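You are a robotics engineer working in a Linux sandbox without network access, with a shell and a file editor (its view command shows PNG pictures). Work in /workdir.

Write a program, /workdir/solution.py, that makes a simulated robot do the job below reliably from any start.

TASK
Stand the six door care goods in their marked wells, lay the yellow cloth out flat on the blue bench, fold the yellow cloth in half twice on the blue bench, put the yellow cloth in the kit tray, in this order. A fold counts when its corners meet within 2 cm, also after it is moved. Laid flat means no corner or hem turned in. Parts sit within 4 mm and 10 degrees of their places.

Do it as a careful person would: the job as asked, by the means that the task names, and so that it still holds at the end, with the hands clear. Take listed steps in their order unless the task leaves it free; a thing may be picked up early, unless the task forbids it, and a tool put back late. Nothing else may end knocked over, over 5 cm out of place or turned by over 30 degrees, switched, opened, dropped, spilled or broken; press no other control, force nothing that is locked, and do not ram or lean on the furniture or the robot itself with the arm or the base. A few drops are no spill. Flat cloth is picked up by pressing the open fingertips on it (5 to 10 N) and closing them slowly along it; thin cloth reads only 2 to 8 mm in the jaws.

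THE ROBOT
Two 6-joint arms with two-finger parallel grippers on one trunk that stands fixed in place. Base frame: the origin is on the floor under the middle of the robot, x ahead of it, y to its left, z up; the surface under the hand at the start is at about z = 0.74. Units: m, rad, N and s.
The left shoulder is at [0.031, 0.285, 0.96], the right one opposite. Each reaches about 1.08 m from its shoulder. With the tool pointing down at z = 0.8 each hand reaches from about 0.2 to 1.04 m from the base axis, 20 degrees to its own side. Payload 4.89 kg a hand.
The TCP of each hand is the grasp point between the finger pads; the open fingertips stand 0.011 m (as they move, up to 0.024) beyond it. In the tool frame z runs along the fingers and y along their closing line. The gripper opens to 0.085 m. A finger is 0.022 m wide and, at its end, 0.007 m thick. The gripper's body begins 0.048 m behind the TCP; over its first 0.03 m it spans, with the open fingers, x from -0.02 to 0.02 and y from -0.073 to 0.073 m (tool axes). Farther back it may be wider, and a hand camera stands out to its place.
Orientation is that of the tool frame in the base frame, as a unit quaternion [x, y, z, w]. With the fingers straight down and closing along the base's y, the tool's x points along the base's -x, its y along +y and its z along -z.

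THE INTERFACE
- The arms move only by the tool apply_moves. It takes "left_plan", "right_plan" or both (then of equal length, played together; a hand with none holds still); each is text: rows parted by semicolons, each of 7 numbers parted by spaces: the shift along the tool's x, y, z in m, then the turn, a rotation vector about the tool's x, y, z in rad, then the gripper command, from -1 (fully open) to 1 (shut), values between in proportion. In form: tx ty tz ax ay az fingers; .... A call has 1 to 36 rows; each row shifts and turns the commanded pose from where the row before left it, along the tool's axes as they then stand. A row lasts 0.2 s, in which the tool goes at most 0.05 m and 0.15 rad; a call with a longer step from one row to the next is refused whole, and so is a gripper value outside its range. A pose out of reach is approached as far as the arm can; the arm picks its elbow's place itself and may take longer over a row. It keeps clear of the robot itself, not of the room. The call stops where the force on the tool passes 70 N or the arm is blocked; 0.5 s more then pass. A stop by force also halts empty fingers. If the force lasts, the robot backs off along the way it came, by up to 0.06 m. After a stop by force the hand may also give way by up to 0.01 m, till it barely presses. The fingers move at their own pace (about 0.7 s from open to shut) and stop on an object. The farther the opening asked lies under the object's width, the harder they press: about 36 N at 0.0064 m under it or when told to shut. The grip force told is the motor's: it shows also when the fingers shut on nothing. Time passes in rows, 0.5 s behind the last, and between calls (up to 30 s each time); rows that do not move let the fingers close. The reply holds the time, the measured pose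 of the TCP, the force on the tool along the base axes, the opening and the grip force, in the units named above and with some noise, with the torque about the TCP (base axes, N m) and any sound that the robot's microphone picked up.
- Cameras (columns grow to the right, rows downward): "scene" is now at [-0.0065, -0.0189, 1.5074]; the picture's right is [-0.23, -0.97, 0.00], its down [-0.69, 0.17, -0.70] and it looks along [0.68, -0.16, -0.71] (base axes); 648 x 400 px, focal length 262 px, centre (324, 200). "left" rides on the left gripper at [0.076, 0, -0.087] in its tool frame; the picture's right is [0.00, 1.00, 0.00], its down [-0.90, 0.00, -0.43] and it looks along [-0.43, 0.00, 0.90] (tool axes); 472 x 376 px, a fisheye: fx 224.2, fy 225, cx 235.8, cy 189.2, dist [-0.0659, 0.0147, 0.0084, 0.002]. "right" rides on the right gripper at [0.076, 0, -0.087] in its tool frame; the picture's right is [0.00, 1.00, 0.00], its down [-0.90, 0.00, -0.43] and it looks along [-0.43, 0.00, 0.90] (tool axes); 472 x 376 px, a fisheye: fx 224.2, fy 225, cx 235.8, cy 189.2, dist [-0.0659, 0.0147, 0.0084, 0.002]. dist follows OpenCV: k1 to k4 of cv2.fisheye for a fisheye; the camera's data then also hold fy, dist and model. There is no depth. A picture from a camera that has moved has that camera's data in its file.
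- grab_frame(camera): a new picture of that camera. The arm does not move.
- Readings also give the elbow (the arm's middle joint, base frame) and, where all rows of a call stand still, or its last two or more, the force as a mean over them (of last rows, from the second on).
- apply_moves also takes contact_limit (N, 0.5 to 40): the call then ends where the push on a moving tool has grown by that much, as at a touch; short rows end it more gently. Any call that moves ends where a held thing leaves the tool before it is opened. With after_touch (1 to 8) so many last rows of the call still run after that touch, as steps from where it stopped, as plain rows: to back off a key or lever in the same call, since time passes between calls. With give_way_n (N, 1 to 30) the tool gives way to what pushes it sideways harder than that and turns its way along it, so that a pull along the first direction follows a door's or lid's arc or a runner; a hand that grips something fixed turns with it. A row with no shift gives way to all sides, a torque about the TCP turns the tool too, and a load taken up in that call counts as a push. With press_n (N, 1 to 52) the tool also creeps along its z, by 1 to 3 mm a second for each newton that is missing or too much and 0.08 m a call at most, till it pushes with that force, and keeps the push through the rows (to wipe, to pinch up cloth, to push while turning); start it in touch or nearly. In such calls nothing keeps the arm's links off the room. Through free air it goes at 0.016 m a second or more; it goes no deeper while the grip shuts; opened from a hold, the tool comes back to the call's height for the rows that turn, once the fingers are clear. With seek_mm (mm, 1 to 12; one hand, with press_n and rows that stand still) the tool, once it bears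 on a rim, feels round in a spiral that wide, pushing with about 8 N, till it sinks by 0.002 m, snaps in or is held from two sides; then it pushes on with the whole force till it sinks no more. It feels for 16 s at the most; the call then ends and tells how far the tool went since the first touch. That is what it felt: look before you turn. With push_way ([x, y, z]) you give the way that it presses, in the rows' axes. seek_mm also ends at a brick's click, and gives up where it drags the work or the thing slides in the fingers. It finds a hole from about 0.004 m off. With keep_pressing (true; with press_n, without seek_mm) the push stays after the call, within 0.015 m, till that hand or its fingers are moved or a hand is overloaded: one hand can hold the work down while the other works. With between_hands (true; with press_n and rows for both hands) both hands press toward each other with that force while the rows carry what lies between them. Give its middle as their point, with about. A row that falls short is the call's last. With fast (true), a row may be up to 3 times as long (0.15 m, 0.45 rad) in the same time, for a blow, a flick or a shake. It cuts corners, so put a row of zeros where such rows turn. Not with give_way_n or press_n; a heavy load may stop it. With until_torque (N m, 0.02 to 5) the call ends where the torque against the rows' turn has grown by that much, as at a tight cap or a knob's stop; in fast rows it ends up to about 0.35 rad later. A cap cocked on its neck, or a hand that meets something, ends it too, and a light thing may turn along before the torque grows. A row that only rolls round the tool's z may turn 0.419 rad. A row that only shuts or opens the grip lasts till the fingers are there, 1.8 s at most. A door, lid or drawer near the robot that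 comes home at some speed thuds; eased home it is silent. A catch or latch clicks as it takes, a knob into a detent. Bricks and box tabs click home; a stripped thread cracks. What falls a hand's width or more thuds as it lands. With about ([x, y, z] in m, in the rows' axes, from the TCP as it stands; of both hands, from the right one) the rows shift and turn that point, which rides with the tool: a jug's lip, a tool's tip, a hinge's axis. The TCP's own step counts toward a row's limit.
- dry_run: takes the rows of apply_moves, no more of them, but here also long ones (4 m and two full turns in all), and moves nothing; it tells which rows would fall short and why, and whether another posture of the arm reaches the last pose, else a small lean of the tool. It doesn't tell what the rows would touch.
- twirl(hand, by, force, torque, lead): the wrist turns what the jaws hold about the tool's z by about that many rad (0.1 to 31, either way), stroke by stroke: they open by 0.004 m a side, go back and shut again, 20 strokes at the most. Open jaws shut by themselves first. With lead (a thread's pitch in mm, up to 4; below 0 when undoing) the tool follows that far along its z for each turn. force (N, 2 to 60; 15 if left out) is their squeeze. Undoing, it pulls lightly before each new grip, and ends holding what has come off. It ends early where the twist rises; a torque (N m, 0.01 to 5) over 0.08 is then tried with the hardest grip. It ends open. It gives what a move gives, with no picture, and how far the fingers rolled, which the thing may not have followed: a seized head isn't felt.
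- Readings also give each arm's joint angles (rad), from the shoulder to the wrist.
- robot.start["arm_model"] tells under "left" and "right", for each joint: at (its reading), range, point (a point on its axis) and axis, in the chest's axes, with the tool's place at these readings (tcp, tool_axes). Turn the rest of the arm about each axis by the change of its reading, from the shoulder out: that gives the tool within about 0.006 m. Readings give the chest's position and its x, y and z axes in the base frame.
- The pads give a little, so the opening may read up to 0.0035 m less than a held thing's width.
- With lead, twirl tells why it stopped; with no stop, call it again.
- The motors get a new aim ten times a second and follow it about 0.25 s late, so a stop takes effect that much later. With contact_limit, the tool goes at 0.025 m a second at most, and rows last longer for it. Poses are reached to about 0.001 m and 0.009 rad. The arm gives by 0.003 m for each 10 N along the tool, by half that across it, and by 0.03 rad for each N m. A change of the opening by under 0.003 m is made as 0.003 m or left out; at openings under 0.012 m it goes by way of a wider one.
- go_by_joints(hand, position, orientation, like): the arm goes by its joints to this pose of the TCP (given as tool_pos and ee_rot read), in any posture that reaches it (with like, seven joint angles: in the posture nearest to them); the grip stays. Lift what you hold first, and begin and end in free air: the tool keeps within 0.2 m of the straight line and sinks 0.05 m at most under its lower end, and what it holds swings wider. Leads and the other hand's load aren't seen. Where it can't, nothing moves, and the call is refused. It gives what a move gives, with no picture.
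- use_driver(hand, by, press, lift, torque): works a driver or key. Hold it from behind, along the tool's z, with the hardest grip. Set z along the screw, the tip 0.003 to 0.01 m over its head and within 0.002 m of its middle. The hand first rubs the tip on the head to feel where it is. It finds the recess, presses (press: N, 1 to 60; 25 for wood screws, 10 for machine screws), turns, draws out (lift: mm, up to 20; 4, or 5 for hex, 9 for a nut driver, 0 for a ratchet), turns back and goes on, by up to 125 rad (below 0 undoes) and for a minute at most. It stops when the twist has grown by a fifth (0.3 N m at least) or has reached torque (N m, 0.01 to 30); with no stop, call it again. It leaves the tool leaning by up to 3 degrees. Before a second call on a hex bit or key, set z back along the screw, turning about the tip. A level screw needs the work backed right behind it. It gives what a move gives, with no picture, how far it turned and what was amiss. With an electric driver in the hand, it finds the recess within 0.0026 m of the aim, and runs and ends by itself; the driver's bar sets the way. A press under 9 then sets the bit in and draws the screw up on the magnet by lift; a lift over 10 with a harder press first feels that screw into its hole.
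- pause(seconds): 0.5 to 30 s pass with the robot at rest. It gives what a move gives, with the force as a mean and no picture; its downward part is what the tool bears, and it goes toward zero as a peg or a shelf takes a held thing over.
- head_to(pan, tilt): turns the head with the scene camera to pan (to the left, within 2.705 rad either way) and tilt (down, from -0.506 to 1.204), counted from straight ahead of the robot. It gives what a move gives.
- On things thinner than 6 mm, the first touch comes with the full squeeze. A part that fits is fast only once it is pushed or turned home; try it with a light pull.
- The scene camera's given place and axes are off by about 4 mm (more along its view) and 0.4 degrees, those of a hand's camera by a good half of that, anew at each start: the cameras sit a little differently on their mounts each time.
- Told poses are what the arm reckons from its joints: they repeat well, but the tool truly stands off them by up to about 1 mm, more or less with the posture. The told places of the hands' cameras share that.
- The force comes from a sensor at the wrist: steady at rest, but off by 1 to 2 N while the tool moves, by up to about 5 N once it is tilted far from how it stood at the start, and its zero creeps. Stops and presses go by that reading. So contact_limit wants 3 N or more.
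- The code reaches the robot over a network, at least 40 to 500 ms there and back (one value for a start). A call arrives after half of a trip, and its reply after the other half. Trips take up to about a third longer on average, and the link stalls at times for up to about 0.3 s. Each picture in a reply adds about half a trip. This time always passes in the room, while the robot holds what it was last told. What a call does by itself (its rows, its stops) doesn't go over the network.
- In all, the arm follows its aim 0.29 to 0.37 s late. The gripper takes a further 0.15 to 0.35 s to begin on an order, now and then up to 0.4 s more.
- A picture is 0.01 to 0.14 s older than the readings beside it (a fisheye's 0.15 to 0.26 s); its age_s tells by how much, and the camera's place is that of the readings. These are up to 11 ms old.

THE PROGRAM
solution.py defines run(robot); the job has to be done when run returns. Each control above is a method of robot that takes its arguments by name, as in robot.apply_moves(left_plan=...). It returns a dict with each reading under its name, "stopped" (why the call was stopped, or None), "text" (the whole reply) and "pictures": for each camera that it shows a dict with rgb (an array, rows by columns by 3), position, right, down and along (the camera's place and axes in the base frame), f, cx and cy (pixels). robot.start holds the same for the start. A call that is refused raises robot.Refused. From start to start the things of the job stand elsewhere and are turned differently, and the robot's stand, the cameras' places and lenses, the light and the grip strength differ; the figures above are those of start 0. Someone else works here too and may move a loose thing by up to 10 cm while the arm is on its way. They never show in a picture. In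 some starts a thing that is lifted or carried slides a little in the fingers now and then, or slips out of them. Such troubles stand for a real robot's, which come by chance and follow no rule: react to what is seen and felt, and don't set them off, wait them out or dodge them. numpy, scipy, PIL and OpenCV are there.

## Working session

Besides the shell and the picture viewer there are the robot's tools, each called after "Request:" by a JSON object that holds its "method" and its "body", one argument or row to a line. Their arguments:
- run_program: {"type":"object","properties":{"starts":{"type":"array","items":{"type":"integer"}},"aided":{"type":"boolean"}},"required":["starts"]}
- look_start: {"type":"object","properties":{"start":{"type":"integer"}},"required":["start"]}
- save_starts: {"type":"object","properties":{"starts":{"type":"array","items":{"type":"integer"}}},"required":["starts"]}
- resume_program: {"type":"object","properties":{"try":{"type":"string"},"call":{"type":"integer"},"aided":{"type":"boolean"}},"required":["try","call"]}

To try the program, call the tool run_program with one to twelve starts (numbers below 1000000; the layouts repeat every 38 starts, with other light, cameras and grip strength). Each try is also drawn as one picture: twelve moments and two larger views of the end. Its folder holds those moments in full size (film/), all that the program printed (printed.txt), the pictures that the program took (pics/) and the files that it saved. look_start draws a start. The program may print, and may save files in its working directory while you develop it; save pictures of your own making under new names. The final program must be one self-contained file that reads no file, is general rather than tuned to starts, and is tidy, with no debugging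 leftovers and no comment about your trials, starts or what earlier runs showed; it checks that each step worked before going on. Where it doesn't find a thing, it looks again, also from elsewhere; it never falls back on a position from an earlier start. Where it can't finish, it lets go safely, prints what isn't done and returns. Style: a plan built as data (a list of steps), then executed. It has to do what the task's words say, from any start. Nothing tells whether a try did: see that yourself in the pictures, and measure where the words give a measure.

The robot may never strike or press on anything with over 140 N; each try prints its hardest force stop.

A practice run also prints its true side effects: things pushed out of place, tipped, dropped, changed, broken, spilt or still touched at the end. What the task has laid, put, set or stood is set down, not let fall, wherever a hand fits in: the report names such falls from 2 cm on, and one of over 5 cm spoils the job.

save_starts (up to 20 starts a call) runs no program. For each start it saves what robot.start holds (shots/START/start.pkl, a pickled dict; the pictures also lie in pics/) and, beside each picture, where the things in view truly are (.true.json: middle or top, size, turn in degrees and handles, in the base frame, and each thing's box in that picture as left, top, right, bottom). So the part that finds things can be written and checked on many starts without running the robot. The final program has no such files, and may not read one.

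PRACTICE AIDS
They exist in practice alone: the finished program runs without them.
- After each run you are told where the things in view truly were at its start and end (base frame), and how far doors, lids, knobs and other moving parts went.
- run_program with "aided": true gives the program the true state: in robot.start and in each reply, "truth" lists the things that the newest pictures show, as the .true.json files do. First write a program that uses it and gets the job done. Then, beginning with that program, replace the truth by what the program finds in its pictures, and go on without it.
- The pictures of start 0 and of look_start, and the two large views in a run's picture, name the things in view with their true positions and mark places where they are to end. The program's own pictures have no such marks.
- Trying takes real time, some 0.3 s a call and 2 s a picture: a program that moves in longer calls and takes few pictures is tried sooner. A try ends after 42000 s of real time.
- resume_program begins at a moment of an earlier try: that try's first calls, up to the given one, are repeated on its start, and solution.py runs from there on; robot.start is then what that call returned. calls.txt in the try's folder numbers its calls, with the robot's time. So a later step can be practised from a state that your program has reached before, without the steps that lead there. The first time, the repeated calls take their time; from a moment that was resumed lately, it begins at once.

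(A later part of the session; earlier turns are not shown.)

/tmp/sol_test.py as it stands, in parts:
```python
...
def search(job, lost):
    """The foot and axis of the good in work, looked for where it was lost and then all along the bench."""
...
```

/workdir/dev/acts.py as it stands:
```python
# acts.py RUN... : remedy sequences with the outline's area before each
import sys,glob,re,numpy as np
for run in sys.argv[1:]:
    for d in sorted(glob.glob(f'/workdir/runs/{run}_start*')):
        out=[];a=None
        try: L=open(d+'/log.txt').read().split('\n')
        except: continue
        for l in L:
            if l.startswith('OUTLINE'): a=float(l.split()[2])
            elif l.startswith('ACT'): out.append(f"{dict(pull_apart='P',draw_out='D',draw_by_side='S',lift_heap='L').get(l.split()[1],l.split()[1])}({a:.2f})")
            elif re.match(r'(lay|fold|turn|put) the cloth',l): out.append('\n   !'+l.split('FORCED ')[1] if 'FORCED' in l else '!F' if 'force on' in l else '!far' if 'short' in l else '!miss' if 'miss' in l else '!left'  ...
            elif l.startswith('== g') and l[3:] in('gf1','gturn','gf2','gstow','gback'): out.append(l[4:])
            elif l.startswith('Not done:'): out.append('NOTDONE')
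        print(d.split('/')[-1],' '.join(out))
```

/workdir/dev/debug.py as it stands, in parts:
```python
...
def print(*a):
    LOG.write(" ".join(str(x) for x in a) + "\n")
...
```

Request:
{"method": "run_program", "body": {
  "starts": [764,765,770,773,778,783,787,789,791,794,796,825],
  "aided": true
}}

```text
start 764: the program ran to its end; ended at 1074 s after 604 calls; force stops 0; side effects: none; picture: runs/058_start764/film.png
truly, at the start (base frame, m): white wax stick middle [0.82, 0.347, 0.767], turned -83.0 degrees; beige wax stick middle [0.751, 0.383, 0.767], turned -8.0 degrees; red wax stick middle [0.736, 0.305, 0.767], turned -149.0 degrees; brown wax stick middle [0.804, 0.265, 0.767], turned -114.0 degrees; door oil bottle middle [0.752, 0.456, 0.78], turned 20.0 degrees; green wax tin middle [0.677, 0.27, 0.757], turned 14.0 degrees; yellow cloth middle [0.811, -0.033, 0.755], its own corners [[0.724, 0.029, 0.741], [0.707, -0.053, 0.749], [0.887, -0.078, 0.741], [0.89, 0.059, 0.741]], 36% lying open; blue bench top [0.84, -0.08, 0.74], turned -90.0 degrees; kit tray top [0.762, -0.33, 0.746], turned -90.0 degrees; kit tray middle [0.795, -0.33, 0.755], turned -90.0 degrees; care kit leaflet middle [0.954, 0.301, 0.873], turned -91.0 degrees
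truly, at the end (base frame, m): white wax stick middle [0.82, 0.347, 0.767], turned -83.0 degrees; beige wax stick middle [0.751, 0.383, 0.767], turned -8.0 degrees; red wax stick middle [0.736, 0.305, 0.767], turned -149.0 degrees; brown wax stick middle [0.804, 0.265, 0.767], turned -114.0 degrees; green wax tin middle [0.677, 0.27, 0.757], turned 14.0 degrees; yellow cloth middle [0.757, -0.089, 0.742], its own corners [[0.907, 0.059, 0.745], [0.905, -0.232, 0.741], [0.609, -0.239, 0.743], [0.614, 0.054, 0.745]], 100% lying open; blue bench top [0.84, -0.08, 0.74], turned -90.0 degrees; kit tray top [0.761, -0.431, 0.746], turned -90.0 degrees; kit tray middle [0.794, -0.43, 0.755], turned -90.0 degrees; care kit leaflet middle [0.954, 0.301, 0.873], turned -91.0 degrees

start 765: the program ran to its end; ended at 1341 s after 650 calls; force stops 0; side effects: none; picture: runs/058_start765/film.png
truly, at the start (base frame, m): white wax stick middle [0.793, 0.209, 0.767], turned -104.0 degrees; beige wax stick middle [0.789, 0.348, 0.767], turned -106.0 degrees; red wax stick middle [0.678, 0.265, 0.767], turned 48.0 degrees; brown wax stick middle [0.823, 0.45, 0.767], turned -98.0 degrees; door oil bottle middle [0.838, 0.254, 0.78], turned 2.0 degrees; green wax tin middle [0.717, 0.356, 0.757], turned -126.0 degrees; yellow cloth middle [0.799, -0.073, 0.757], its own corners [[0.697, -0.037, 0.741], [0.706, -0.121, 0.749], [0.876, -0.061, 0.741], [0.825, 0.031, 0.741]], 30% lying open; blue bench top [0.84, -0.08, 0.74], turned -90.0 degrees; kit tray top [0.762, -0.33, 0.746], turned -90.0 degrees; kit tray middle [0.795, -0.33, 0.755], turned -90.0 degrees
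truly, at the end (base frame, m): white wax stick middle [0.793, 0.209, 0.767], turned -104.0 degrees; beige wax stick middle [0.789, 0.348, 0.767], turned -106.0 degrees; red wax stick middle [0.678, 0.265, 0.767], turned 48.0 degrees; brown wax stick middle [0.823, 0.45, 0.767], turned -98.0 degrees; door oil bottle middle [0.838, 0.254, 0.78], turned 2.0 degrees; green wax tin middle [0.717, 0.356, 0.757], turned -126.0 degrees; yellow cloth middle [0.759, -0.084, 0.741], its own corners [[0.916, 0.056, 0.744], [0.899, -0.24, 0.741], [0.603, -0.224, 0.741], [0.62, 0.07, 0.742]], 100% lying open; blue bench top [0.84, -0.08, 0.74], turned -90.0 degrees; kit tray top [0.76, -0.43, 0.746], turned -90.0 degrees; kit tray middle [0.793, -0.43, 0.755], turned -90.0 degrees

start 770: the program ran to its end; ended at 754 s after 426 calls; force stops 0; side effects: none; picture: runs/058_start770/film.png
truly, at the start (base frame, m): white wax stick middle [0.806, 0.315, 0.767], turned 145.0 degrees; beige wax stick middle [0.769, 0.24, 0.767], turned -91.0 degrees; red wax stick middle [0.794, 0.16, 0.767], turned -28.0 degrees; brown wax stick middle [0.762, 0.352, 0.767], turned 165.0 degrees; door oil bottle middle [0.703, 0.177, 0.78], turned -31.0 degrees; green wax tin middle [0.731, 0.41, 0.757], turned 13.0 degrees; yellow cloth middle [0.808, -0.048, 0.755], its own corners [[0.723, 0.003, 0.741], [0.705, -0.078, 0.751], [0.885, -0.07, 0.741], [0.923, 0.024, 0.741]], 31% lying open; blue bench top [0.84, -0.08, 0.74], turned -90.0 degrees; kit tray top [0.762, -0.33, 0.746], turned -90.0 degrees; kit tray middle [0.795, -0.33, 0.755], turned -90.0 degrees
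truly, at the end (base frame, m): white wax stick middle [0.806, 0.315, 0.767], turned 145.0 degrees; beige wax stick middle [0.769, 0.24, 0.767], turned -91.0 degrees; red wax stick middle [0.794, 0.16, 0.767], turned -28.0 degrees; brown wax stick middle [0.762, 0.352, 0.767], turned 165.0 degrees; door oil bottle middle [0.703, 0.177, 0.78], turned -31.0 degrees; green wax tin middle [0.731, 0.41, 0.757], turned 13.0 degrees; yellow cloth middle [0.752, -0.33, 0.749], its own corners [[0.682, -0.402, 0.748], [0.684, -0.4, 0.748], [0.68, -0.401, 0.747], [0.688, -0.403, 0.75]], 27% lying open; blue bench top [0.84, -0.08, 0.74], turned -90.0 degrees; kit tray top [0.762, -0.33, 0.746], turned -90.0 degrees; kit tray middle [0.795, -0.33, 0.755], turned -90.0 degrees; care kit leaflet middle [0.987, 0.3, 0.873], turned -90.0 degrees

start 773: the program ran to its end; ended at 948 s after 529 calls; force stops 0; side effects: none; picture: runs/058_start773/film.png
truly, at the start (base frame, m): white wax stick middle [0.761, 0.402, 0.767], turned 139.0 degrees; beige wax stick middle [0.81, 0.428, 0.767], turned 87.0 degrees; red wax stick middle [0.682, 0.432, 0.767], turned 37.0 degrees; brown wax stick middle [0.777, 0.187, 0.767], turned -73.0 degrees; door oil bottle middle [0.68, 0.171, 0.78], turned -125.0 degrees; green wax tin middle [0.81, 0.283, 0.757], turned -81.0 degrees; yellow cloth middle [0.832, -0.074, 0.758], its own corners [[0.752, -0.033, 0.741], [0.743, -0.12, 0.75], [0.918, -0.076, 0.741], [0.824, -0.001, 0.741]], 26% lying open; blue bench top [0.84, -0.08, 0.74], turned -90.0 degrees; kit tray top [0.762, -0.33, 0.746], turned -90.0 degrees; kit tray middle [0.795, -0.33, 0.755], turned -90.0 degrees; care kit leaflet middle [0.988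, 0.305, 0.873], turned -89.0 degrees
truly, at the end (base frame, m): white wax stick middle [0.761, 0.402, 0.767], turned 139.0 degrees; beige wax stick middle [0.81, 0.428, 0.767], turned 87.0 degrees; red wax stick middle [0.682, 0.432, 0.767], turned 37.0 degrees; brown wax stick middle [0.777, 0.187, 0.767], turned -73.0 degrees; door oil bottle middle [0.68, 0.171, 0.78], turned -125.0 degrees; green wax tin middle [0.81, 0.283, 0.757], turned -81.0 degrees; yellow cloth middle [0.765, -0.067, 0.743], its own corners [[0.628, -0.079, 0.741], [0.914, -0.14, 0.741], [0.907, -0.143, 0.743], [0.613, -0.136, 0.741]], 51% lying open; blue bench top [0.84, -0.08, 0.74], turned -90.0 degrees; kit tray top [0.76, -0.43, 0.746], turned -90.0 degrees; care kit leaflet middle [0.988, 0.305, 0.873], turned -89.0 degrees

start 778: the program ran to its end; ended at 791 s after 435 calls; force stops 1, the hardest at 70 N; side effects: none; picture: runs/058_start778/film.png
truly, at the start (base frame, m): white wax stick middle [0.704, 0.334, 0.767], turned -31.0 degrees; beige wax stick middle [0.745, 0.456, 0.767], turned 87.0 degrees; red wax stick middle [0.684, 0.542, 0.767], turned 178.0 degrees; brown wax stick middle [0.825, 0.472, 0.767], turned -79.0 degrees; door oil bottle middle [0.724, 0.177, 0.78], turned 125.0 degrees; green wax tin middle [0.668, 0.418, 0.757], turned 25.0 degrees; yellow cloth middle [0.794, 0.05, 0.758], its own corners [[0.728, 0.094, 0.741], [0.699, 0.028, 0.746], [0.874, 0.035, 0.744], [0.797, 0.111, 0.758]], 29% lying open; blue bench top [0.84, 0.02, 0.74], turned -90.0 degrees; kit tray top [0.762, -0.23, 0.746], turned -90.0 degrees; care kit leaflet middle [0.989, 0.392, 0.873], turned -89.0 degrees; kit tray middle [0.795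, -0.23, 0.755], turned -90.0 degrees
truly, at the end (base frame, m): white wax stick middle [0.704, 0.334, 0.767], turned -31.0 degrees; beige wax stick middle [0.745, 0.456, 0.767], turned 87.0 degrees; red wax stick middle [0.684, 0.542, 0.767], turned 178.0 degrees; brown wax stick middle [0.825, 0.472, 0.767], turned -79.0 degrees; door oil bottle middle [0.724, 0.177, 0.78], turned 125.0 degrees; green wax tin middle [0.668, 0.418, 0.757], turned 25.0 degrees; yellow cloth middle [0.749, -0.238, 0.749], its own corners [[0.824, -0.306, 0.749], [0.816, -0.306, 0.747], [0.817, -0.31, 0.749], [0.819, -0.309, 0.749]], 27% lying open; blue bench top [0.84, 0.02, 0.74], turned -90.0 degrees; kit tray top [0.763, -0.231, 0.746], turned -90.0 degrees; kit tray middle [0.796, -0.23, 0.755], turned -90.0 degrees

start 783: the program ran to its end; ended at 745 s after 354 calls; force stops 0; side effects: none; picture: runs/058_start783/film.png
truly, at the start (base frame, m): white wax stick middle [0.839, 0.301, 0.767], turned -57.0 degrees; beige wax stick middle [0.692, 0.3, 0.767], turned 96.0 degrees; red wax stick middle [0.688, 0.52, 0.767], turned -93.0 degrees; brown wax stick middle [0.76, 0.567, 0.767], turned -137.0 degrees; door oil bottle middle [0.833, 0.231, 0.78], turned -74.0 degrees; green wax tin middle [0.687, 0.401, 0.757], turned 127.0 degrees; yellow cloth middle [0.798, 0.031, 0.756], its own corners [[0.751, 0.09, 0.741], [0.694, 0.043, 0.753], [0.879, -0.04, 0.741], [0.837, 0.101, 0.748]], 30% lying open; blue bench top [0.84, 0.02, 0.74], turned -90.0 degrees; kit tray top [0.762, -0.23, 0.746], turned -90.0 degrees; kit tray middle [0.795, -0.23, 0.755], turned -90.0 degrees
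truly, at the end (base frame, m): white wax stick middle [0.839, 0.301, 0.767], turned -57.0 degrees; beige wax stick middle [0.692, 0.3, 0.767], turned 96.0 degrees; door oil bottle middle [0.833, 0.231, 0.78], turned -74.0 degrees; green wax tin middle [0.687, 0.401, 0.757], turned 127.0 degrees; yellow cloth middle [0.745, -0.093, 0.741], its own corners [[0.887, -0.244, 0.743], [0.597, -0.232, 0.743], [0.6, 0.06, 0.741], [0.897, 0.048, 0.747]], 99% lying open; blue bench top [0.84, 0.02, 0.74], turned -90.0 degrees; kit tray top [0.762, -0.429, 0.746], turned -90.0 degrees; kit tray middle [0.795, -0.428, 0.755], turned -90.0 degrees

start 787: the program ran to its end; ended at 1083 s after 486 calls; force stops 0; side effects: none; picture: runs/058_start787/film.png
truly, at the start (base frame, m): white wax stick middle [0.811, 0.25, 0.767], turned -149.0 degrees; beige wax stick middle [0.669, 0.294, 0.767], turned -56.0 degrees; red wax stick middle [0.661, 0.146, 0.767], turned -128.0 degrees; brown wax stick middle [0.736, 0.448, 0.767], turned -40.0 degrees; door oil bottle middle [0.822, 0.178, 0.78], turned 3.0 degrees; green wax tin middle [0.727, 0.149, 0.757], turned -30.0 degrees; yellow cloth middle [0.847, -0.071, 0.757], its own corners [[0.784, 0.017, 0.741], [0.748, -0.043, 0.748], [0.925, -0.131, 0.742], [0.91, -0.011, 0.741]], 30% lying open; blue bench top [0.84, -0.08, 0.74], turned -90.0 degrees; kit tray top [0.762, -0.33, 0.746], turned -90.0 degrees; kit tray middle [0.795, -0.33, 0.755], turned -90.0 degrees; care kit leaflet middle [0.985, 0.299, 0.873], turned -91.0 degrees
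truly, at the end (base frame, m): white wax stick middle [0.811, 0.25, 0.767], turned -149.0 degrees; beige wax stick middle [0.669, 0.294, 0.767], turned -56.0 degrees; red wax stick middle [0.661, 0.146, 0.767], turned -128.0 degrees; brown wax stick middle [0.736, 0.448, 0.767], turned -40.0 degrees; door oil bottle middle [0.822, 0.178, 0.78], turned 3.0 degrees; green wax tin middle [0.727, 0.149, 0.757], turned -30.0 degrees; yellow cloth middle [0.691, -0.078, 0.742], its own corners [[0.615, 0.07, 0.743], [0.614, -0.224, 0.741], [0.632, -0.231, 0.741], [0.626, 0.067, 0.741]], 52% lying open; blue bench top [0.84, -0.08, 0.74], turned -90.0 degrees; kit tray top [0.761, -0.43, 0.746], turned -90.0 degrees; care kit leaflet middle [0.985, 0.299, 0.873], turned -91.0 degrees

start 789: the program ran to its end; ended at 844 s after 485 calls; force stops 0; side effects: none; picture: runs/058_start789/film.png
truly, at the start (base frame, m): white wax stick middle [0.841, 0.135, 0.767], turned 16.0 degrees; beige wax stick middle [0.706, 0.337, 0.767], turned 126.0 degrees; red wax stick middle [0.631, 0.176, 0.767], turned 38.0 degrees; brown wax stick middle [0.823, 0.179, 0.767], turned 74.0 degrees; door oil bottle middle [0.757, 0.336, 0.78], turned 58.0 degrees; green wax tin middle [0.739, 0.447, 0.757], turned 16.0 degrees; yellow cloth middle [0.908, -0.025, 0.756], its own corners [[0.823, 0.031, 0.741], [0.81, -0.055, 0.758], [1.006, -0.06, 0.741], [0.957, 0.071, 0.741]], 29% lying open; blue bench top [0.84, -0.08, 0.74], turned -90.0 degrees; kit tray top [0.762, -0.33, 0.746], turned -90.0 degrees; kit tray middle [0.795, -0.33, 0.755], turned -90.0 degrees
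truly, at the end (base frame, m): white wax stick middle [0.841, 0.135, 0.767], turned 16.0 degrees; beige wax stick middle [0.706, 0.337, 0.767], turned 126.0 degrees; red wax stick middle [0.631, 0.176, 0.767], turned 38.0 degrees; brown wax stick middle [0.823, 0.179, 0.767], turned 74.0 degrees; door oil bottle middle [0.757, 0.336, 0.78], turned 58.0 degrees; green wax tin middle [0.739, 0.447, 0.757], turned 16.0 degrees; yellow cloth middle [0.747, -0.091, 0.741], its own corners [[0.893, 0.058, 0.742], [0.607, 0.039, 0.752], [0.601, -0.235, 0.741], [0.896, -0.237, 0.745]], 100% lying open; blue bench top [0.84, -0.08, 0.74], turned -90.0 degrees; kit tray top [0.762, -0.429, 0.746], turned -90.0 degrees; kit tray middle [0.795, -0.429, 0.755], turned -90.0 degrees

start 791: the program ran to its end; ended at 833 s after 472 calls; force stops 0; side effects: none; picture: runs/058_start791/film.png
truly, at the start (base frame, m): white wax stick middle [0.758, 0.448, 0.767], turned 41.0 degrees; beige wax stick middle [0.775, 0.409, 0.767], turned -103.0 degrees; red wax stick middle [0.719, 0.203, 0.767], turned -3.0 degrees; brown wax stick middle [0.855, 0.273, 0.767], turned -145.0 degrees; door oil bottle middle [0.721, 0.34, 0.78], turned 164.0 degrees; green wax tin middle [0.755, 0.135, 0.757], turned 110.0 degrees; yellow cloth middle [0.811, -0.044, 0.757], its own corners [[0.753, 0.03, 0.741], [0.703, -0.042, 0.749], [0.891, -0.089, 0.741], [0.907, 0.018, 0.741]], 30% lying open; blue bench top [0.84, -0.08, 0.74], turned -90.0 degrees; kit tray top [0.762, -0.33, 0.746], turned -90.0 degrees; kit tray middle [0.795, -0.33, 0.755], turned -90.0 degrees
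truly, at the end (base frame, m): beige wax stick middle [0.775, 0.409, 0.767], turned -103.0 degrees; red wax stick middle [0.719, 0.203, 0.767], turned -3.0 degrees; brown wax stick middle [0.855, 0.273, 0.767], turned -145.0 degrees; door oil bottle middle [0.721, 0.34, 0.78], turned 164.0 degrees; green wax tin middle [0.755, 0.135, 0.757], turned 110.0 degrees; yellow cloth middle [0.751, -0.086, 0.741], its own corners [[0.603, 0.063, 0.743], [0.601, -0.23, 0.741], [0.899, -0.237, 0.741], [0.9, 0.058, 0.742]], 100% lying open; blue bench top [0.84, -0.08, 0.74], turned -90.0 degrees; kit tray top [0.76, -0.43, 0.746], turned -90.0 degrees; kit tray middle [0.793, -0.429, 0.755], turned -90.0 degrees

start 794: the program ran to its end; ended at 1036 s after 570 calls; force stops 0; side effects: none; picture: runs/058_start794/film.png
truly, at the start (base frame, m): white wax stick middle [0.85, 0.197, 0.767], turned -69.0 degrees; beige wax stick middle [0.775, 0.277, 0.767], turned -51.0 degrees; red wax stick middle [0.781, 0.346, 0.767], turned 54.0 degrees; brown wax stick middle [0.834, 0.407, 0.767], turned -148.0 degrees; door oil bottle middle [0.793, 0.48, 0.78], turned -118.0 degrees; green wax tin middle [0.7, 0.231, 0.757], turned 163.0 degrees; yellow cloth middle [0.838, -0.032, 0.758], its own corners [[0.741, 0.013, 0.746], [0.749, -0.064, 0.756], [0.927, -0.053, 0.741], [0.854, 0.054, 0.741]], 27% lying open; blue bench top [0.84, -0.08, 0.74], turned -90.0 degrees; kit tray top [0.762, -0.33, 0.746], turned -90.0 degrees; kit tray middle [0.795, -0.33, 0.755], turned -90.0 degrees
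truly, at the end (base frame, m): white wax stick middle [0.85, 0.197, 0.767], turned -69.0 degrees; beige wax stick middle [0.775, 0.277, 0.767], turned -51.0 degrees; red wax stick middle [0.781, 0.346, 0.767], turned 54.0 degrees; brown wax stick middle [0.834, 0.407, 0.767], turned -148.0 degrees; green wax tin middle [0.7, 0.231, 0.757], turned 163.0 degrees; yellow cloth middle [0.753, -0.086, 0.741], its own corners [[0.9, -0.234, 0.744], [0.903, 0.057, 0.741], [0.61, 0.062, 0.745], [0.607, -0.225, 0.741]], 98% lying open; blue bench top [0.84, -0.08, 0.74], turned -90.0 degrees; kit tray top [0.757, -0.429, 0.746], turned -90.0 degrees; kit tray middle [0.79, -0.429, 0.755], turned -90.0 degrees

start 796: the program ran to its end; ended at 489 s after 280 calls; force stops 0; side effects: none; picture: runs/058_start796/film.png
truly, at the start (base frame, m): white wax stick middle [0.725, 0.39, 0.767], turned 84.0 degrees; beige wax stick middle [0.661, 0.415, 0.767], turned -130.0 degrees; red wax stick middle [0.844, 0.344, 0.767], turned -139.0 degrees; brown wax stick middle [0.7, 0.229, 0.767], turned -139.0 degrees; door oil bottle middle [0.786, 0.442, 0.78], turned 154.0 degrees; green wax tin middle [0.768, 0.329, 0.757], turned -34.0 degrees; yellow cloth middle [0.875, -0.027, 0.755], its own corners [[0.805, 0.032, 0.741], [0.779, -0.057, 0.75], [0.972, -0.076, 0.741], [0.909, 0.049, 0.742]], 29% lying open; blue bench top [0.84, -0.08, 0.74], turned -90.0 degrees; kit tray top [0.762, -0.33, 0.746], turned -90.0 degrees
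truly, at the end (base frame, m): white wax stick middle [0.725, 0.39, 0.767], turned 84.0 degrees; beige wax stick middle [0.661, 0.415, 0.767], turned -130.0 degrees; red wax stick middle [0.844, 0.344, 0.767], turned -139.0 degrees; brown wax stick middle [0.7, 0.229, 0.767], turned -139.0 degrees; door oil bottle middle [0.786, 0.442, 0.78], turned 154.0 degrees; green wax tin middle [0.768, 0.329, 0.757], turned -34.0 degrees; yellow cloth middle [0.75, -0.089, 0.741], its own corners [[0.602, 0.059, 0.741], [0.605, -0.236, 0.742], [0.901, -0.237, 0.746], [0.895, 0.057, 0.743]], 100% lying open; blue bench top [0.84, -0.08, 0.74], turned -90.0 degrees; kit tray top [0.761, -0.429, 0.746], turned -90.0 degrees; kit tray middle [0.794, -0.429, 0.755], turned -90.0 degrees

start 825: the program ran to its end; ended at 1002 s after 502 calls; force stops 0; side effects: none; picture: runs/058_start825/film.png
truly, at the start (base frame, m): white wax stick middle [0.811, 0.25, 0.767], turned -149.0 degrees; beige wax stick middle [0.669, 0.294, 0.767], turned -56.0 degrees; red wax stick middle [0.661, 0.146, 0.767], turned -128.0 degrees; brown wax stick middle [0.736, 0.448, 0.767], turned -40.0 degrees; door oil bottle middle [0.822, 0.178, 0.78], turned 3.0 degrees; green wax tin middle [0.727, 0.149, 0.757], turned -30.0 degrees; yellow cloth middle [0.847, -0.071, 0.757], its own corners [[0.784, 0.017, 0.741], [0.748, -0.043, 0.748], [0.925, -0.131, 0.742], [0.91, -0.011, 0.741]], 30% lying open; blue bench top [0.84, -0.08, 0.74], turned -90.0 degrees; kit tray top [0.762, -0.33, 0.746], turned -90.0 degrees; kit tray middle [0.795, -0.33, 0.755], turned -90.0 degrees; care kit leaflet middle [0.985, 0.299, 0.873], turned -91.0 degrees
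truly, at the end (base frame, m): white wax stick middle [0.811, 0.25, 0.767], turned -149.0 degrees; beige wax stick middle [0.669, 0.294, 0.767], turned -56.0 degrees; red wax stick middle [0.661, 0.146, 0.767], turned -128.0 degrees; door oil bottle middle [0.822, 0.178, 0.78], turned 3.0 degrees; green wax tin middle [0.727, 0.149, 0.757], turned -30.0 degrees; yellow cloth middle [0.744, -0.091, 0.741], its own corners [[0.891, -0.238, 0.745], [0.598, -0.234, 0.741], [0.599, 0.054, 0.741], [0.892, 0.052, 0.741]], 98% lying open; blue bench top [0.84, -0.08, 0.74], turned -90.0 degrees; kit tray top [0.763, -0.429, 0.746], turned -90.0 degrees; kit tray middle [0.796, -0.429, 0.755], turned -90.0 degrees
```

```bash
cd /workdir; export OMP_NUM_THREADS=1; python dev/acts.py 058; python dev/seq3.py 058 773 787 765 825
```

```text
058_start764 P(0.36) D(0.69) D(0.91) f1 
   !slip gf1 right back D(0.47) D(0.68) S(0.82) ! D(0.91) f1 
   !slip gf1 left back back back L(0.36) L(0.30) !miss back L(0.31) !left L(0.31) !left L(0.31) D(0.37) L(0.40) ! D(0.47) D(0.90) D(1.01) ! D(1.01)
058_start765 P(0.30) D(0.59) !miss back D(0.67) !miss back back D(0.76) D(0.92) f1 !miss back f1 
   !slip gf1 right back back D(0.41) !miss back back L(0.41) back D(0.57) D(0.68) back ! D(0.66) S(0.72) D(0.56) f1 turn 
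   !slip gturn left D(0.39) L(0.51) D(0.55) ! S(0.69) D(0.93)
058_start770 P(0.32) D(0.60) D(0.84) f1 
   !slip gf1 left back back back L(0.55) back D(0.90) f1 !the hem sits askew in the f1 turn f2 
   !slip gf2 right back f2 stow
058_start773 P(0.25) D(0.55) D(0.86) f1 !miss back f1 !miss back f1 
   !slip gf1 right back back D(0.35) !miss back L(0.35) D(0.62) S(0.82) ! D(0.84) f1 turn f2 
   !slip gf2 left back f2 !miss back f2 !miss back f2 !miss back NOTDONE
058_start778 P(0.31) D(0.64) D(0.86) f1 
   !slip gf1 left D(0.42) back D(0.54) D(0.60) ! S(0.73) D(0.90) f1 turn f2 stow 
   !slip gstow right !F stow
058_start783 P(0.31) D(0.72) D(0.92) f1 
   !slip gf1 left back back D(0.47) D(0.85) S(0.89) ! D(0.93) f1 
   !slip gf1 right back D(0.42) back D(0.78)
058_start787 P(0.32) D(0.69) D(0.91) f1 
   !slip gf1 left back back back L(0.47) back D(0.88) f1 !the hem sits askew in the f1 !the hem sits askew in the f1 !the hem sits askew in the f1 turn !miss back turn !miss back turn !miss back turn !miss back NOTDONE
058_start789 P(0.30) D(0.58) !miss back back D(0.78) D(0.93) f1 !miss back f1 
   !slip gf1 left back back D(0.55) f1 turn f2 
   !slip gf2 right back D(0.44) back L(0.56) D(0.59) ! S(0.66) D(0.93)
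058_start791 P(0.30) D(0.56) D(0.92) f1 
   !slip gf1 right back D(0.43) !left back D(0.38) D(0.62) S(0.78) ! D(0.92) f1 turn 
   !slip gturn left D(0.38) back D(0.61) S(0.64) ! D(0.93)
058_start794 P(0.27) D(0.56) D(0.90) f1 
   !slip gf1 left back back back D(0.45) back D(1.00) f1 turn f2 stow 
   !slip gstow right D(0.19) !left L(0.25) D(0.36) back D(0.64) !left back back D(0.48) S(0.79) D(0.72)
058_start796 P(0.30) D(0.59) D(0.91) f1 
   !slip gf1 right back back back D(0.47) f1 
   !slip gf1 left back back back D(0.52)
058_start825 P(0.32) D(0.71) D(0.87) f1 
   !slip gf1 right back back back L(0.38) back D(0.58) D(0.91) f1 
   !slip gf1 left back back back L(0.43) back back L(0.63) back L(0.53) back ! L(0.60) back D(0.58) D(1.01)
```

View /workdir/pics/m.png

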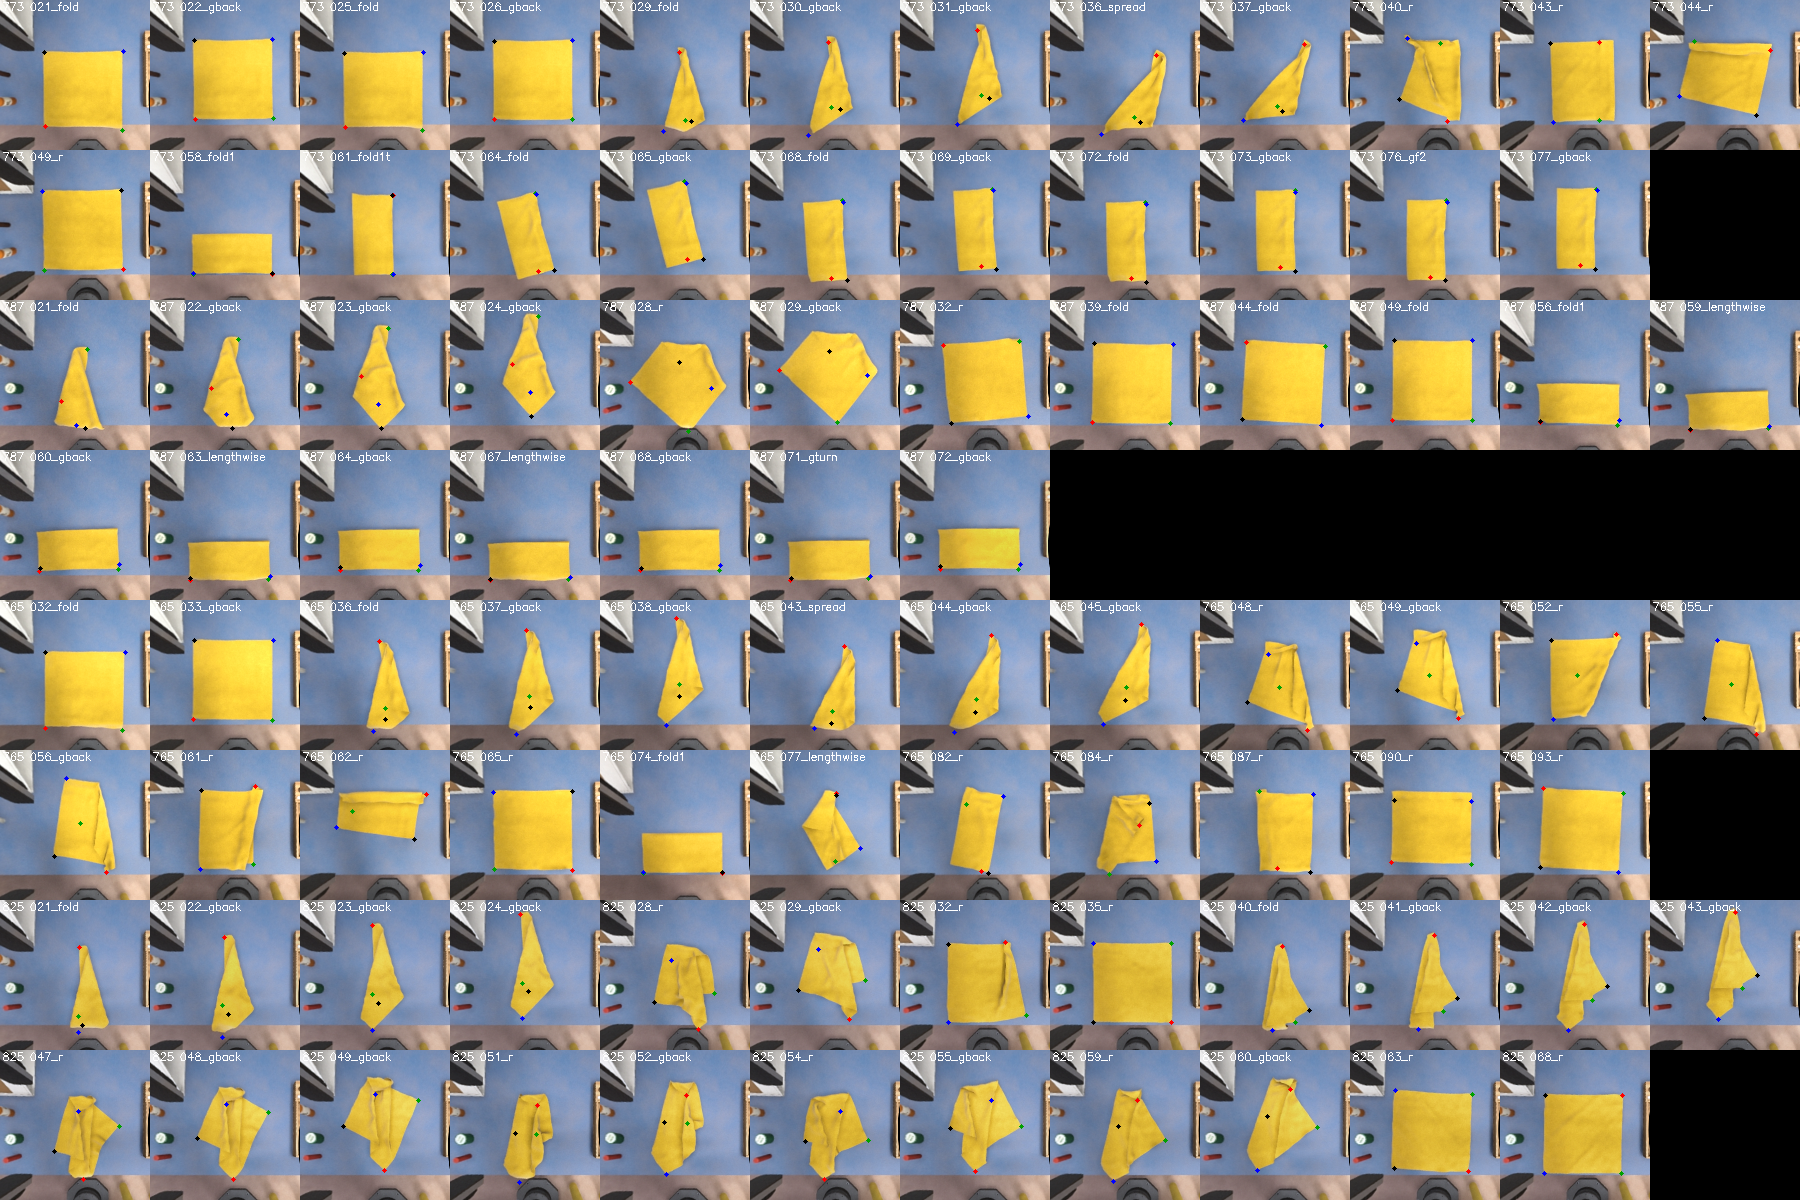

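```bash
cd /workdir; python - <<'E'
import re,glob
for d in sorted(glob.glob('runs/05[278]_start*')):
    L=open(d+'/log.txt').read().split('\n'); tag=''
    for i,l in enumerate(L):
        if l.startswith('== '): tag=l[3:]
        if l.startswith('BITE') and i+2<len(L) and 'missed' in L[i+2]+L[i+1] and (tag!='g' or d.split('/')[1][:3]=='058'):
            w=re.findall(r'w=([\d.]+) g=([\d.]+)',L[i-1])
            cl=[x for x in L[max(0,i-14):i+2] if x.startswith('CLOTH gdrag') or x.startswith('CLOTH gbit')]
            near=lambda c:sorted(eval(re.search(r'\[\[.*\]\]',c).group()),key=lambda p:p[0])[:(2 if tag in('g','gf1','gf2') else 4)]
            print(d[5:],tag,w,*[sorted(near(c),key=lambda p:-p[1]) for c in cl][-2:])
E
grep -h MARGINS runs/058_start787/log.txt runs/058_start770/log.txt; grep -A3 "== fold1$" runs/058_start787/log.txt | cut -c1-200
```

```text
052_start794 gf1 [('0.0000', '24.2'), ('0.0016', '29.8')] [[0.584, 0.055, 0.726], [0.576, -0.237, 0.73]] [[0.585, 0.053, 0.726], [0.576, -0.235, 0.755]]
057_start789 gf1 [('0.0000', '21.9'), ('0.0016', '32.7')] [[0.584, 0.055, 0.725], [0.58, -0.234, 0.729]] [[0.584, 0.069, 0.726], [0.571, -0.218, 0.758]]
058_start765 g [('0.0000', '32.3'), ('0.0020', '39.9')] [[0.587, 0.037, 0.732], [0.58, -0.238, 0.729]] [[0.598, 0.033, 0.741], [0.586, -0.253, 0.747]]
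058_start765 g [('0.0000', '32.5'), ('0.0016', '33.5')] [[0.595, 0.042, 0.706], [0.585, -0.247, 0.702]] [[0.598, 0.034, 0.704], [0.588, -0.243, 0.728]]
058_start765 gf1 [('0.0000', '31.8'), ('0.0016', '39.7')] [[0.582, 0.049, 0.724], [0.572, -0.245, 0.727]] [[0.583, 0.054, 0.746], [0.568, -0.236, 0.759]]
058_start765 g [('0.0000', '31.7'), ('0.0020', '39.8')] [[0.583, -0.019, 0.665], [0.599, -0.083, 0.741]] [[0.572, -0.036, 0.67], [0.599, -0.083, 0.741]]
058_start773 gf1 [('0.0008', '40.8'), ('0.0016', '40.7')] [[0.584, 0.051, 0.726], [0.574, -0.237, 0.73]] [[0.591, 0.05, 0.758], [0.573, -0.236, 0.756]]
058_start773 gf1 [('0.0008', '38.0'), ('0.0016', '40.7')] [[0.585, 0.052, 0.725], [0.573, -0.24, 0.728]] [[0.592, 0.05, 0.757], [0.571, -0.236, 0.757]]
058_start773 g [('0.0000', '33.1'), ('0.0016', '41.5')] [[0.561, 0.028, 0.743], [0.601, -0.119, 0.74]] [[0.558, 0.011, 0.767], [0.601, -0.119, 0.74]]
058_start773 gf2 [('0.0020', '40.6'), ('0.0016', '41.2')] [[0.582, -0.087, 0.74], [0.57, -0.143, 0.738]] [[0.582, -0.086, 0.74], [0.574, -0.143, 0.755]]
058_start773 gf2 [('0.0020', '41.0'), ('0.0016', '40.6')] [[0.579, -0.084, 0.738], [0.565, -0.14, 0.734]] [[0.579, -0.083, 0.739], [0.568, -0.139, 0.758]]
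058_start773 gf2 [('0.0020', '40.8'), ('0.0016', '41.2')] [[0.585, -0.08, 0.74], [0.57, -0.137, 0.739]] [[0.585, -0.08, 0.741], [0.573, -0.137, 0.755]]
058_start787 gturn [('0.0019', '28.3'), ('0.0016', '28.8')] [[0.578, 0.069, 0.729], [0.575, 0.066, 0.722], [0.577, -0.22, 0.727], [0.588, -0.228, 0.741]] [[0.575, 0.067, 0.756], [0.564, 0.065, 0.761], [0.573, -0.221, 0.756], [0.588, -0.228, 0.741]]
058_start787 gturn [('0.0019', '28.4'), ('0.0016', '28.8')] [[0.571, 0.069, 0.729], [0.579, 0.067, 0.735], [0.577, -0.223, 0.726], [0.586, -0.231, 0.74]] [[0.571, 0.069, 0.758], [0.581, 0.066, 0.753], [0.57, -0.222, 0.757], [0.586, -0.23, 0.741]]
058_start787 gturn [('0.0019', '28.3'), ('0.0016', '29.0')] [[0.572, 0.069, 0.725], [0.578, 0.067, 0.731], [0.576, -0.223, 0.725], [0.584, -0.23, 0.74]] [[0.569, 0.068, 0.76], [0.578, 0.065, 0.755], [0.569, -0.223, 0.758], [0.586, -0.23, 0.746]]
058_start787 gturn [('0.0019', '29.0'), ('0.0016', '28.3')] [[0.573, 0.069, 0.733], [0.582, 0.066, 0.739], [0.58, -0.223, 0.726], [0.589, -0.231, 0.741]] [[0.575, 0.069, 0.756], [0.584, 0.065, 0.752], [0.573, -0.223, 0.756], [0.589, -0.231, 0.741]]
058_start789 g [('0.0000', '26.5'), ('0.0020', '26.7')] [[0.588, 0.045, 0.732], [0.586, -0.221, 0.715]] [[0.601, 0.053, 0.742], [0.59, -0.238, 0.747]]
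058_start789 gf1 [('0.0008', '29.7'), ('0.0016', '31.1')] [[0.584, 0.061, 0.726], [0.573, -0.233, 0.731]] [[0.589, 0.061, 0.751], [0.575, -0.232, 0.756]]
MARGINS [10. 15.]
MARGINS [ 5. 24.]
MARGINS [11. 17.]
MARGINS [23.  3.]
MARGINS [13. 16.]
MARGINS [16. 19.]
== fold1
  t=797.2 l [0.599  0.1804 0.9601] e1.1 w=0.0508 g=0.0 F=[-0.1, -0.4, -0.1] r [ 0.6607 -0.0894  1.0296] e1.0 w=0.0848 g=0.1 F=[0.2, -0.5, -0.1]   (2s)
CLOTH fold1 [[0.603, 0.069, 0.741], [0.592, -0.22, 0.741], [0.61, -0.227, 0.741], [0.608, 0.069, 0.741]] 0.755 0.51
OUTLINE area 0.516 len [0.1453 0.2998 0.1491 0.2934] blunt [0.0043 0.003  0.0014 0.0061] waves [0.0048 0.0017 0.004  0.002 ] corners [[0.602, 0.067], [0.747, 0.074], [0.744, -0.226], [0.595, -0.226]]
```

```bash
cd /workdir; grep -n "force on" -B12 -A8 runs/058_start778/log.txt | cut -c1-240 | tail -22; for s in 764 791 794; do grep -n "^lay.*left the tool" -B3 runs/058_start$s/log.txt | cut -c1-200; done
```

```text
432-  t=677.6 l [ 0.5781 -0.0062  0.7789] e0.4 w=0.0605 g=0.0 F=[-0.9, -4.5, -1.3] r [ 0.5773 -0.1305  0.7787] e0.9 w=0.0608 g=0.0 F=[-1.3, -4.4, 2.9]   (5s)
433-  t=680.0 l [ 0.5634 -0.0054  0.7597] e0.4 w=0.0144 g=0.0 F=[-0.8, -4.9, -1.0] r [ 0.563  -0.1324  0.7593] e0.6 w=0.0136 g=0.1 F=[-0.1, -4.4, 3.7]   (10s)
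434-  t=682.1 l [ 0.5634 -0.0054  0.7597] e0.0 w=0.0029 g=43.9 F=[-0.7, -5.0, -1.3] r [ 0.563  -0.1324  0.7593] e0.0 w=0.0029 g=44.0 F=[-0.3, -4.5, 3.7]   (12s)
435-BITE 0.013458886232299612 0.5844588862322996
436-CLOTH gbit [[0.57, -0.142, 0.756], [0.572, -0.14, 0.756], [0.575, -0.14, 0.753], [0.576, -0.138, 0.753]] 0.763 0.27
437-  t=686.3 l [ 0.6634 -0.0041  0.9562] e0.9 w=0.0029 g=43.5 F=[-1.0, -2.8, -1.5] r [ 0.663  -0.1326  0.9566] e0.3 w=0.0029 g=43.6 F=[-0.6, -3.5, 2.2]   (19s)
438-  t=689.8 l [ 0.8442 -0.2622  0.9367] e0.4 w=0.0029 g=43.9 F=[-1.0, -3.2, -1.6] r [ 0.844  -0.389   0.9346] e1.9 w=0.0029 g=43.9 F=[-0.8, -4.2, 2.7]   (26s)
439-  t=691.8 r [ 0.844  -0.3891  0.9344] e0.2 w=0.0296 g=0.1 F=[-0.6, -4.2, 2.9]   (8s)
440-  t=694.1 r [ 0.844  -0.3891  0.9344] e0.0 w=0.0000 g=35.1 F=[-0.8, -4.0, 2.7]   (10s)
441-put the cloth in the tray: FORCED slip gstow right
442-== stow
443-  t=696.6 l [ 0.6997 -0.0827  1.0925] e0.6 w=0.0029 g=43.7 F=[0.1, 0.3, -0.8] r [ 0.7003 -0.2119  1.094 ] e1.2 w=0.0000 g=35.5 F=[0.1, -0.9, 0.9]   (14s)
444:  t=700.8 l [ 0.8409 -0.0809  0.7904] e26.9 w=0.0029 g=44.2 F=[0.6, -0.4, -0.8] r [ 0.8427 -0.2112  0.7967] e27.7 w=0.0024 g=0.2 F=[2.8, -1.4, 5.7]  {'stopped': 'stopped in row 18 (right hand): the force on the tool passed its limit at 
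445:put the cloth in the tray: stopped in row 18 (right hand): the force on the tool passed its limit at 70 N (the readings are from after the stop); the commanded pose is now the measured one
446-== stow
447-  t=702.8 l [ 0.8405 -0.0809  0.7915] e1.2 w=0.0296 g=0.1 F=[-0.1, 0.5, -0.3] r [ 0.8421 -0.2106  0.7976] e1.2 w=0.0301 g=0.0 F=[0.5, -1.0, 5.0]   (9s)
448-  t=704.3 l [ 0.8352 -0.0667  0.839 ] e0.7 w=0.0296 g=0.1 F=[0.2, -0.7, -1.4] r [ 0.8353 -0.2261  0.8436] e1.7 w=0.0301 g=0.0 F=[0.4, -1.0, 1.2]   (5s)
449-  t=706.1 l [ 0.8352 -0.0667  0.8389] e0.1 w=0.0397 g=0.1 F=[-0.1, -0.6, -1.7] r [ 0.8353 -0.2261  0.8436] e0.0 w=0.0400 g=0.0 F=[0.3, -0.9, 1.2]   (1s)
450-  t=707.4 l [ 0.8353 -0.0666  0.8897] e0.8 w=0.0397 g=0.1 F=[-0.1, 0.4, -1.5] r [ 0.8352 -0.2261  0.8935] e0.1 w=0.0400 g=0.0 F=[0.0, -1.0, 1.3]   (1s)
451-  t=710.6 l [0.5999 0.1804 0.9607] e0.8 w=0.0496 g=0.1 F=[0.4, -0.1, 0.0] r [ 0.6998 -0.0905  1.0301] e0.5 w=0.0851 g=0.0 F=[0.3, -0.2, 0.9]   (2s)
452-CLOTH stow [[0.778, -0.165, 0.765], [0.861, -0.212, 0.759], [0.742, -0.098, 0.755], [0.762, -0.126, 0.754]] 0.778 0.25
453-THING stow kit tray [0.805, -0.324, 0.755] yaw -92.0 tilt 0
414-  t=642.2 l [ 0.6443 -0.1416  0.7693] e0.8 w=0.0469 g=0.0 F=[0.3, -2.8, 0.3] r [ 0.6451 -0.2119  0.7693] e0.3 w=0.0452 g=0.1 F=[-0.5, -0.6, 0.1]   (2s)
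415-  t=644.7 l [ 0.6445 -0.1455  0.7642] e6.4 w=0.0452 g=2.4 F=[-2.9, 1.9, 11.7] r [ 0.6456 -0.2095  0.764 ] e5.8 w=0.0459 g=0.9 F=[-0.8, -3.5, 8.4] {'press_n': 7}  (7s)
416-  t=646.1 l [ 0.6448 -0.1455  0.7658] e1.6 w=0.0304 g=0.1 F=[-0.2, -2.6, 0.7] r [ 0.6455 -0.2096  0.766 ] e2.0 w=0.0307 g=0.1 F=[-1.9, -1.5, 1.5] {'press_n': 7} {'stopped': 'stopped in row 1 (left
417:lay the cloth out flat: stopped in row 1 (left hand): the held thing left the tool; the commanded pose is now the measured one
--
436-  t=668.3 l [ 0.643  -0.1433  0.7685] e1.5 w=0.0455 g=0.0 F=[-0.4, -2.6, 0.3] r [ 0.6416 -0.213   0.769 ] e0.7 w=0.0452 g=0.1 F=[-0.2, -1.2, -0.2]   (2s)
437-  t=669.9 l [ 0.6434 -0.1456  0.7639] e5.2 w=0.0459 g=1.7 F=[-0.7, 1.5, 9.2] r [ 0.6419 -0.2111  0.7642] e5.2 w=0.0455 g=0.8 F=[-1.3, -3.9, 8.2] {'press_n': 7}  (5s)
438-  t=672.2 l [ 0.6421 -0.146   0.7665] e2.9 w=0.0096 g=0.1 F=[0.4, -2.9, 0.6] r [ 0.6415 -0.2115  0.7666] e2.5 w=0.0096 g=0.1 F=[0.3, -1.3, 0.7] {'press_n': 7} {'stopped': 'stopped in row 3 (right 
439:lay the cloth out flat: stopped in row 3 (right hand): the held thing left the tool; the commanded pose is now the measured one
202-BITE 0.002958886232299552 0.5809588862322995
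203-CLOTH gbit [[0.845, -0.093, 0.762], [0.582, -0.176, 0.749], [0.671, -0.01, 0.741], [0.572, -0.084, 0.728]] 0.765 0.41
204-  t=295.0 l [ 0.6979 -0.0026  1.0855] e8.2 w=0.0020 g=28.5 F=[0.1, 1.6, 0.6] r [ 0.6964 -0.1778  1.0859] e8.4 w=0.0000 g=23.6 F=[-0.7, -0.8, -0.1]  {'stopped': 'stopped in row 9 (right hand): the 
205:lay the cloth out flat: stopped in row 9 (right hand): the held thing left the tool; the commanded pose is now the measured one
448-BITE 0.0021767699204061526 0.5801767699204061
449-CLOTH gbit [[0.616, 0.014, 0.744], [0.619, -0.005, 0.748], [0.718, -0.15, 0.741], [0.594, 0.014, 0.755]] 0.768 0.26
450-  t=698.0 l [ 0.7008 -0.0384  1.0927] e1.2 w=0.0000 g=23.1 F=[-1.2, -0.9, -1.6] r [ 0.7007 -0.142   1.0928] e1.4 w=0.0020 g=29.8 F=[-0.1, -1.2, -1.0]  {'stopped': 'stopped in row 11 (left hand): t
451:lay the cloth out flat: stopped in row 11 (left hand): the held thing left the tool; the commanded pose is now the measured one
--
538-BITE 0.009458886232299612 0.5844588862322996
539-CLOTH gbit [[0.871, -0.195, 0.745], [0.585, -0.191, 0.751], [0.536, -0.042, 0.729], [0.777, 0.037, 0.742]] 0.762 0.65
540-  t=844.8 l [0.6794 0.0017 1.0503] e47.8 w=0.0020 g=29.3 F=[-0.6, 0.0, -1.4] r [ 0.6812 -0.183   1.0492] e48.1 w=0.0000 g=23.7 F=[0.3, -0.3, -1.3]  {'stopped': 'stopped in row 8 (right hand): the 
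541:lay the cloth out flat: stopped in row 8 (right hand): the held thing left the tool; the commanded pose is now the measured one
```

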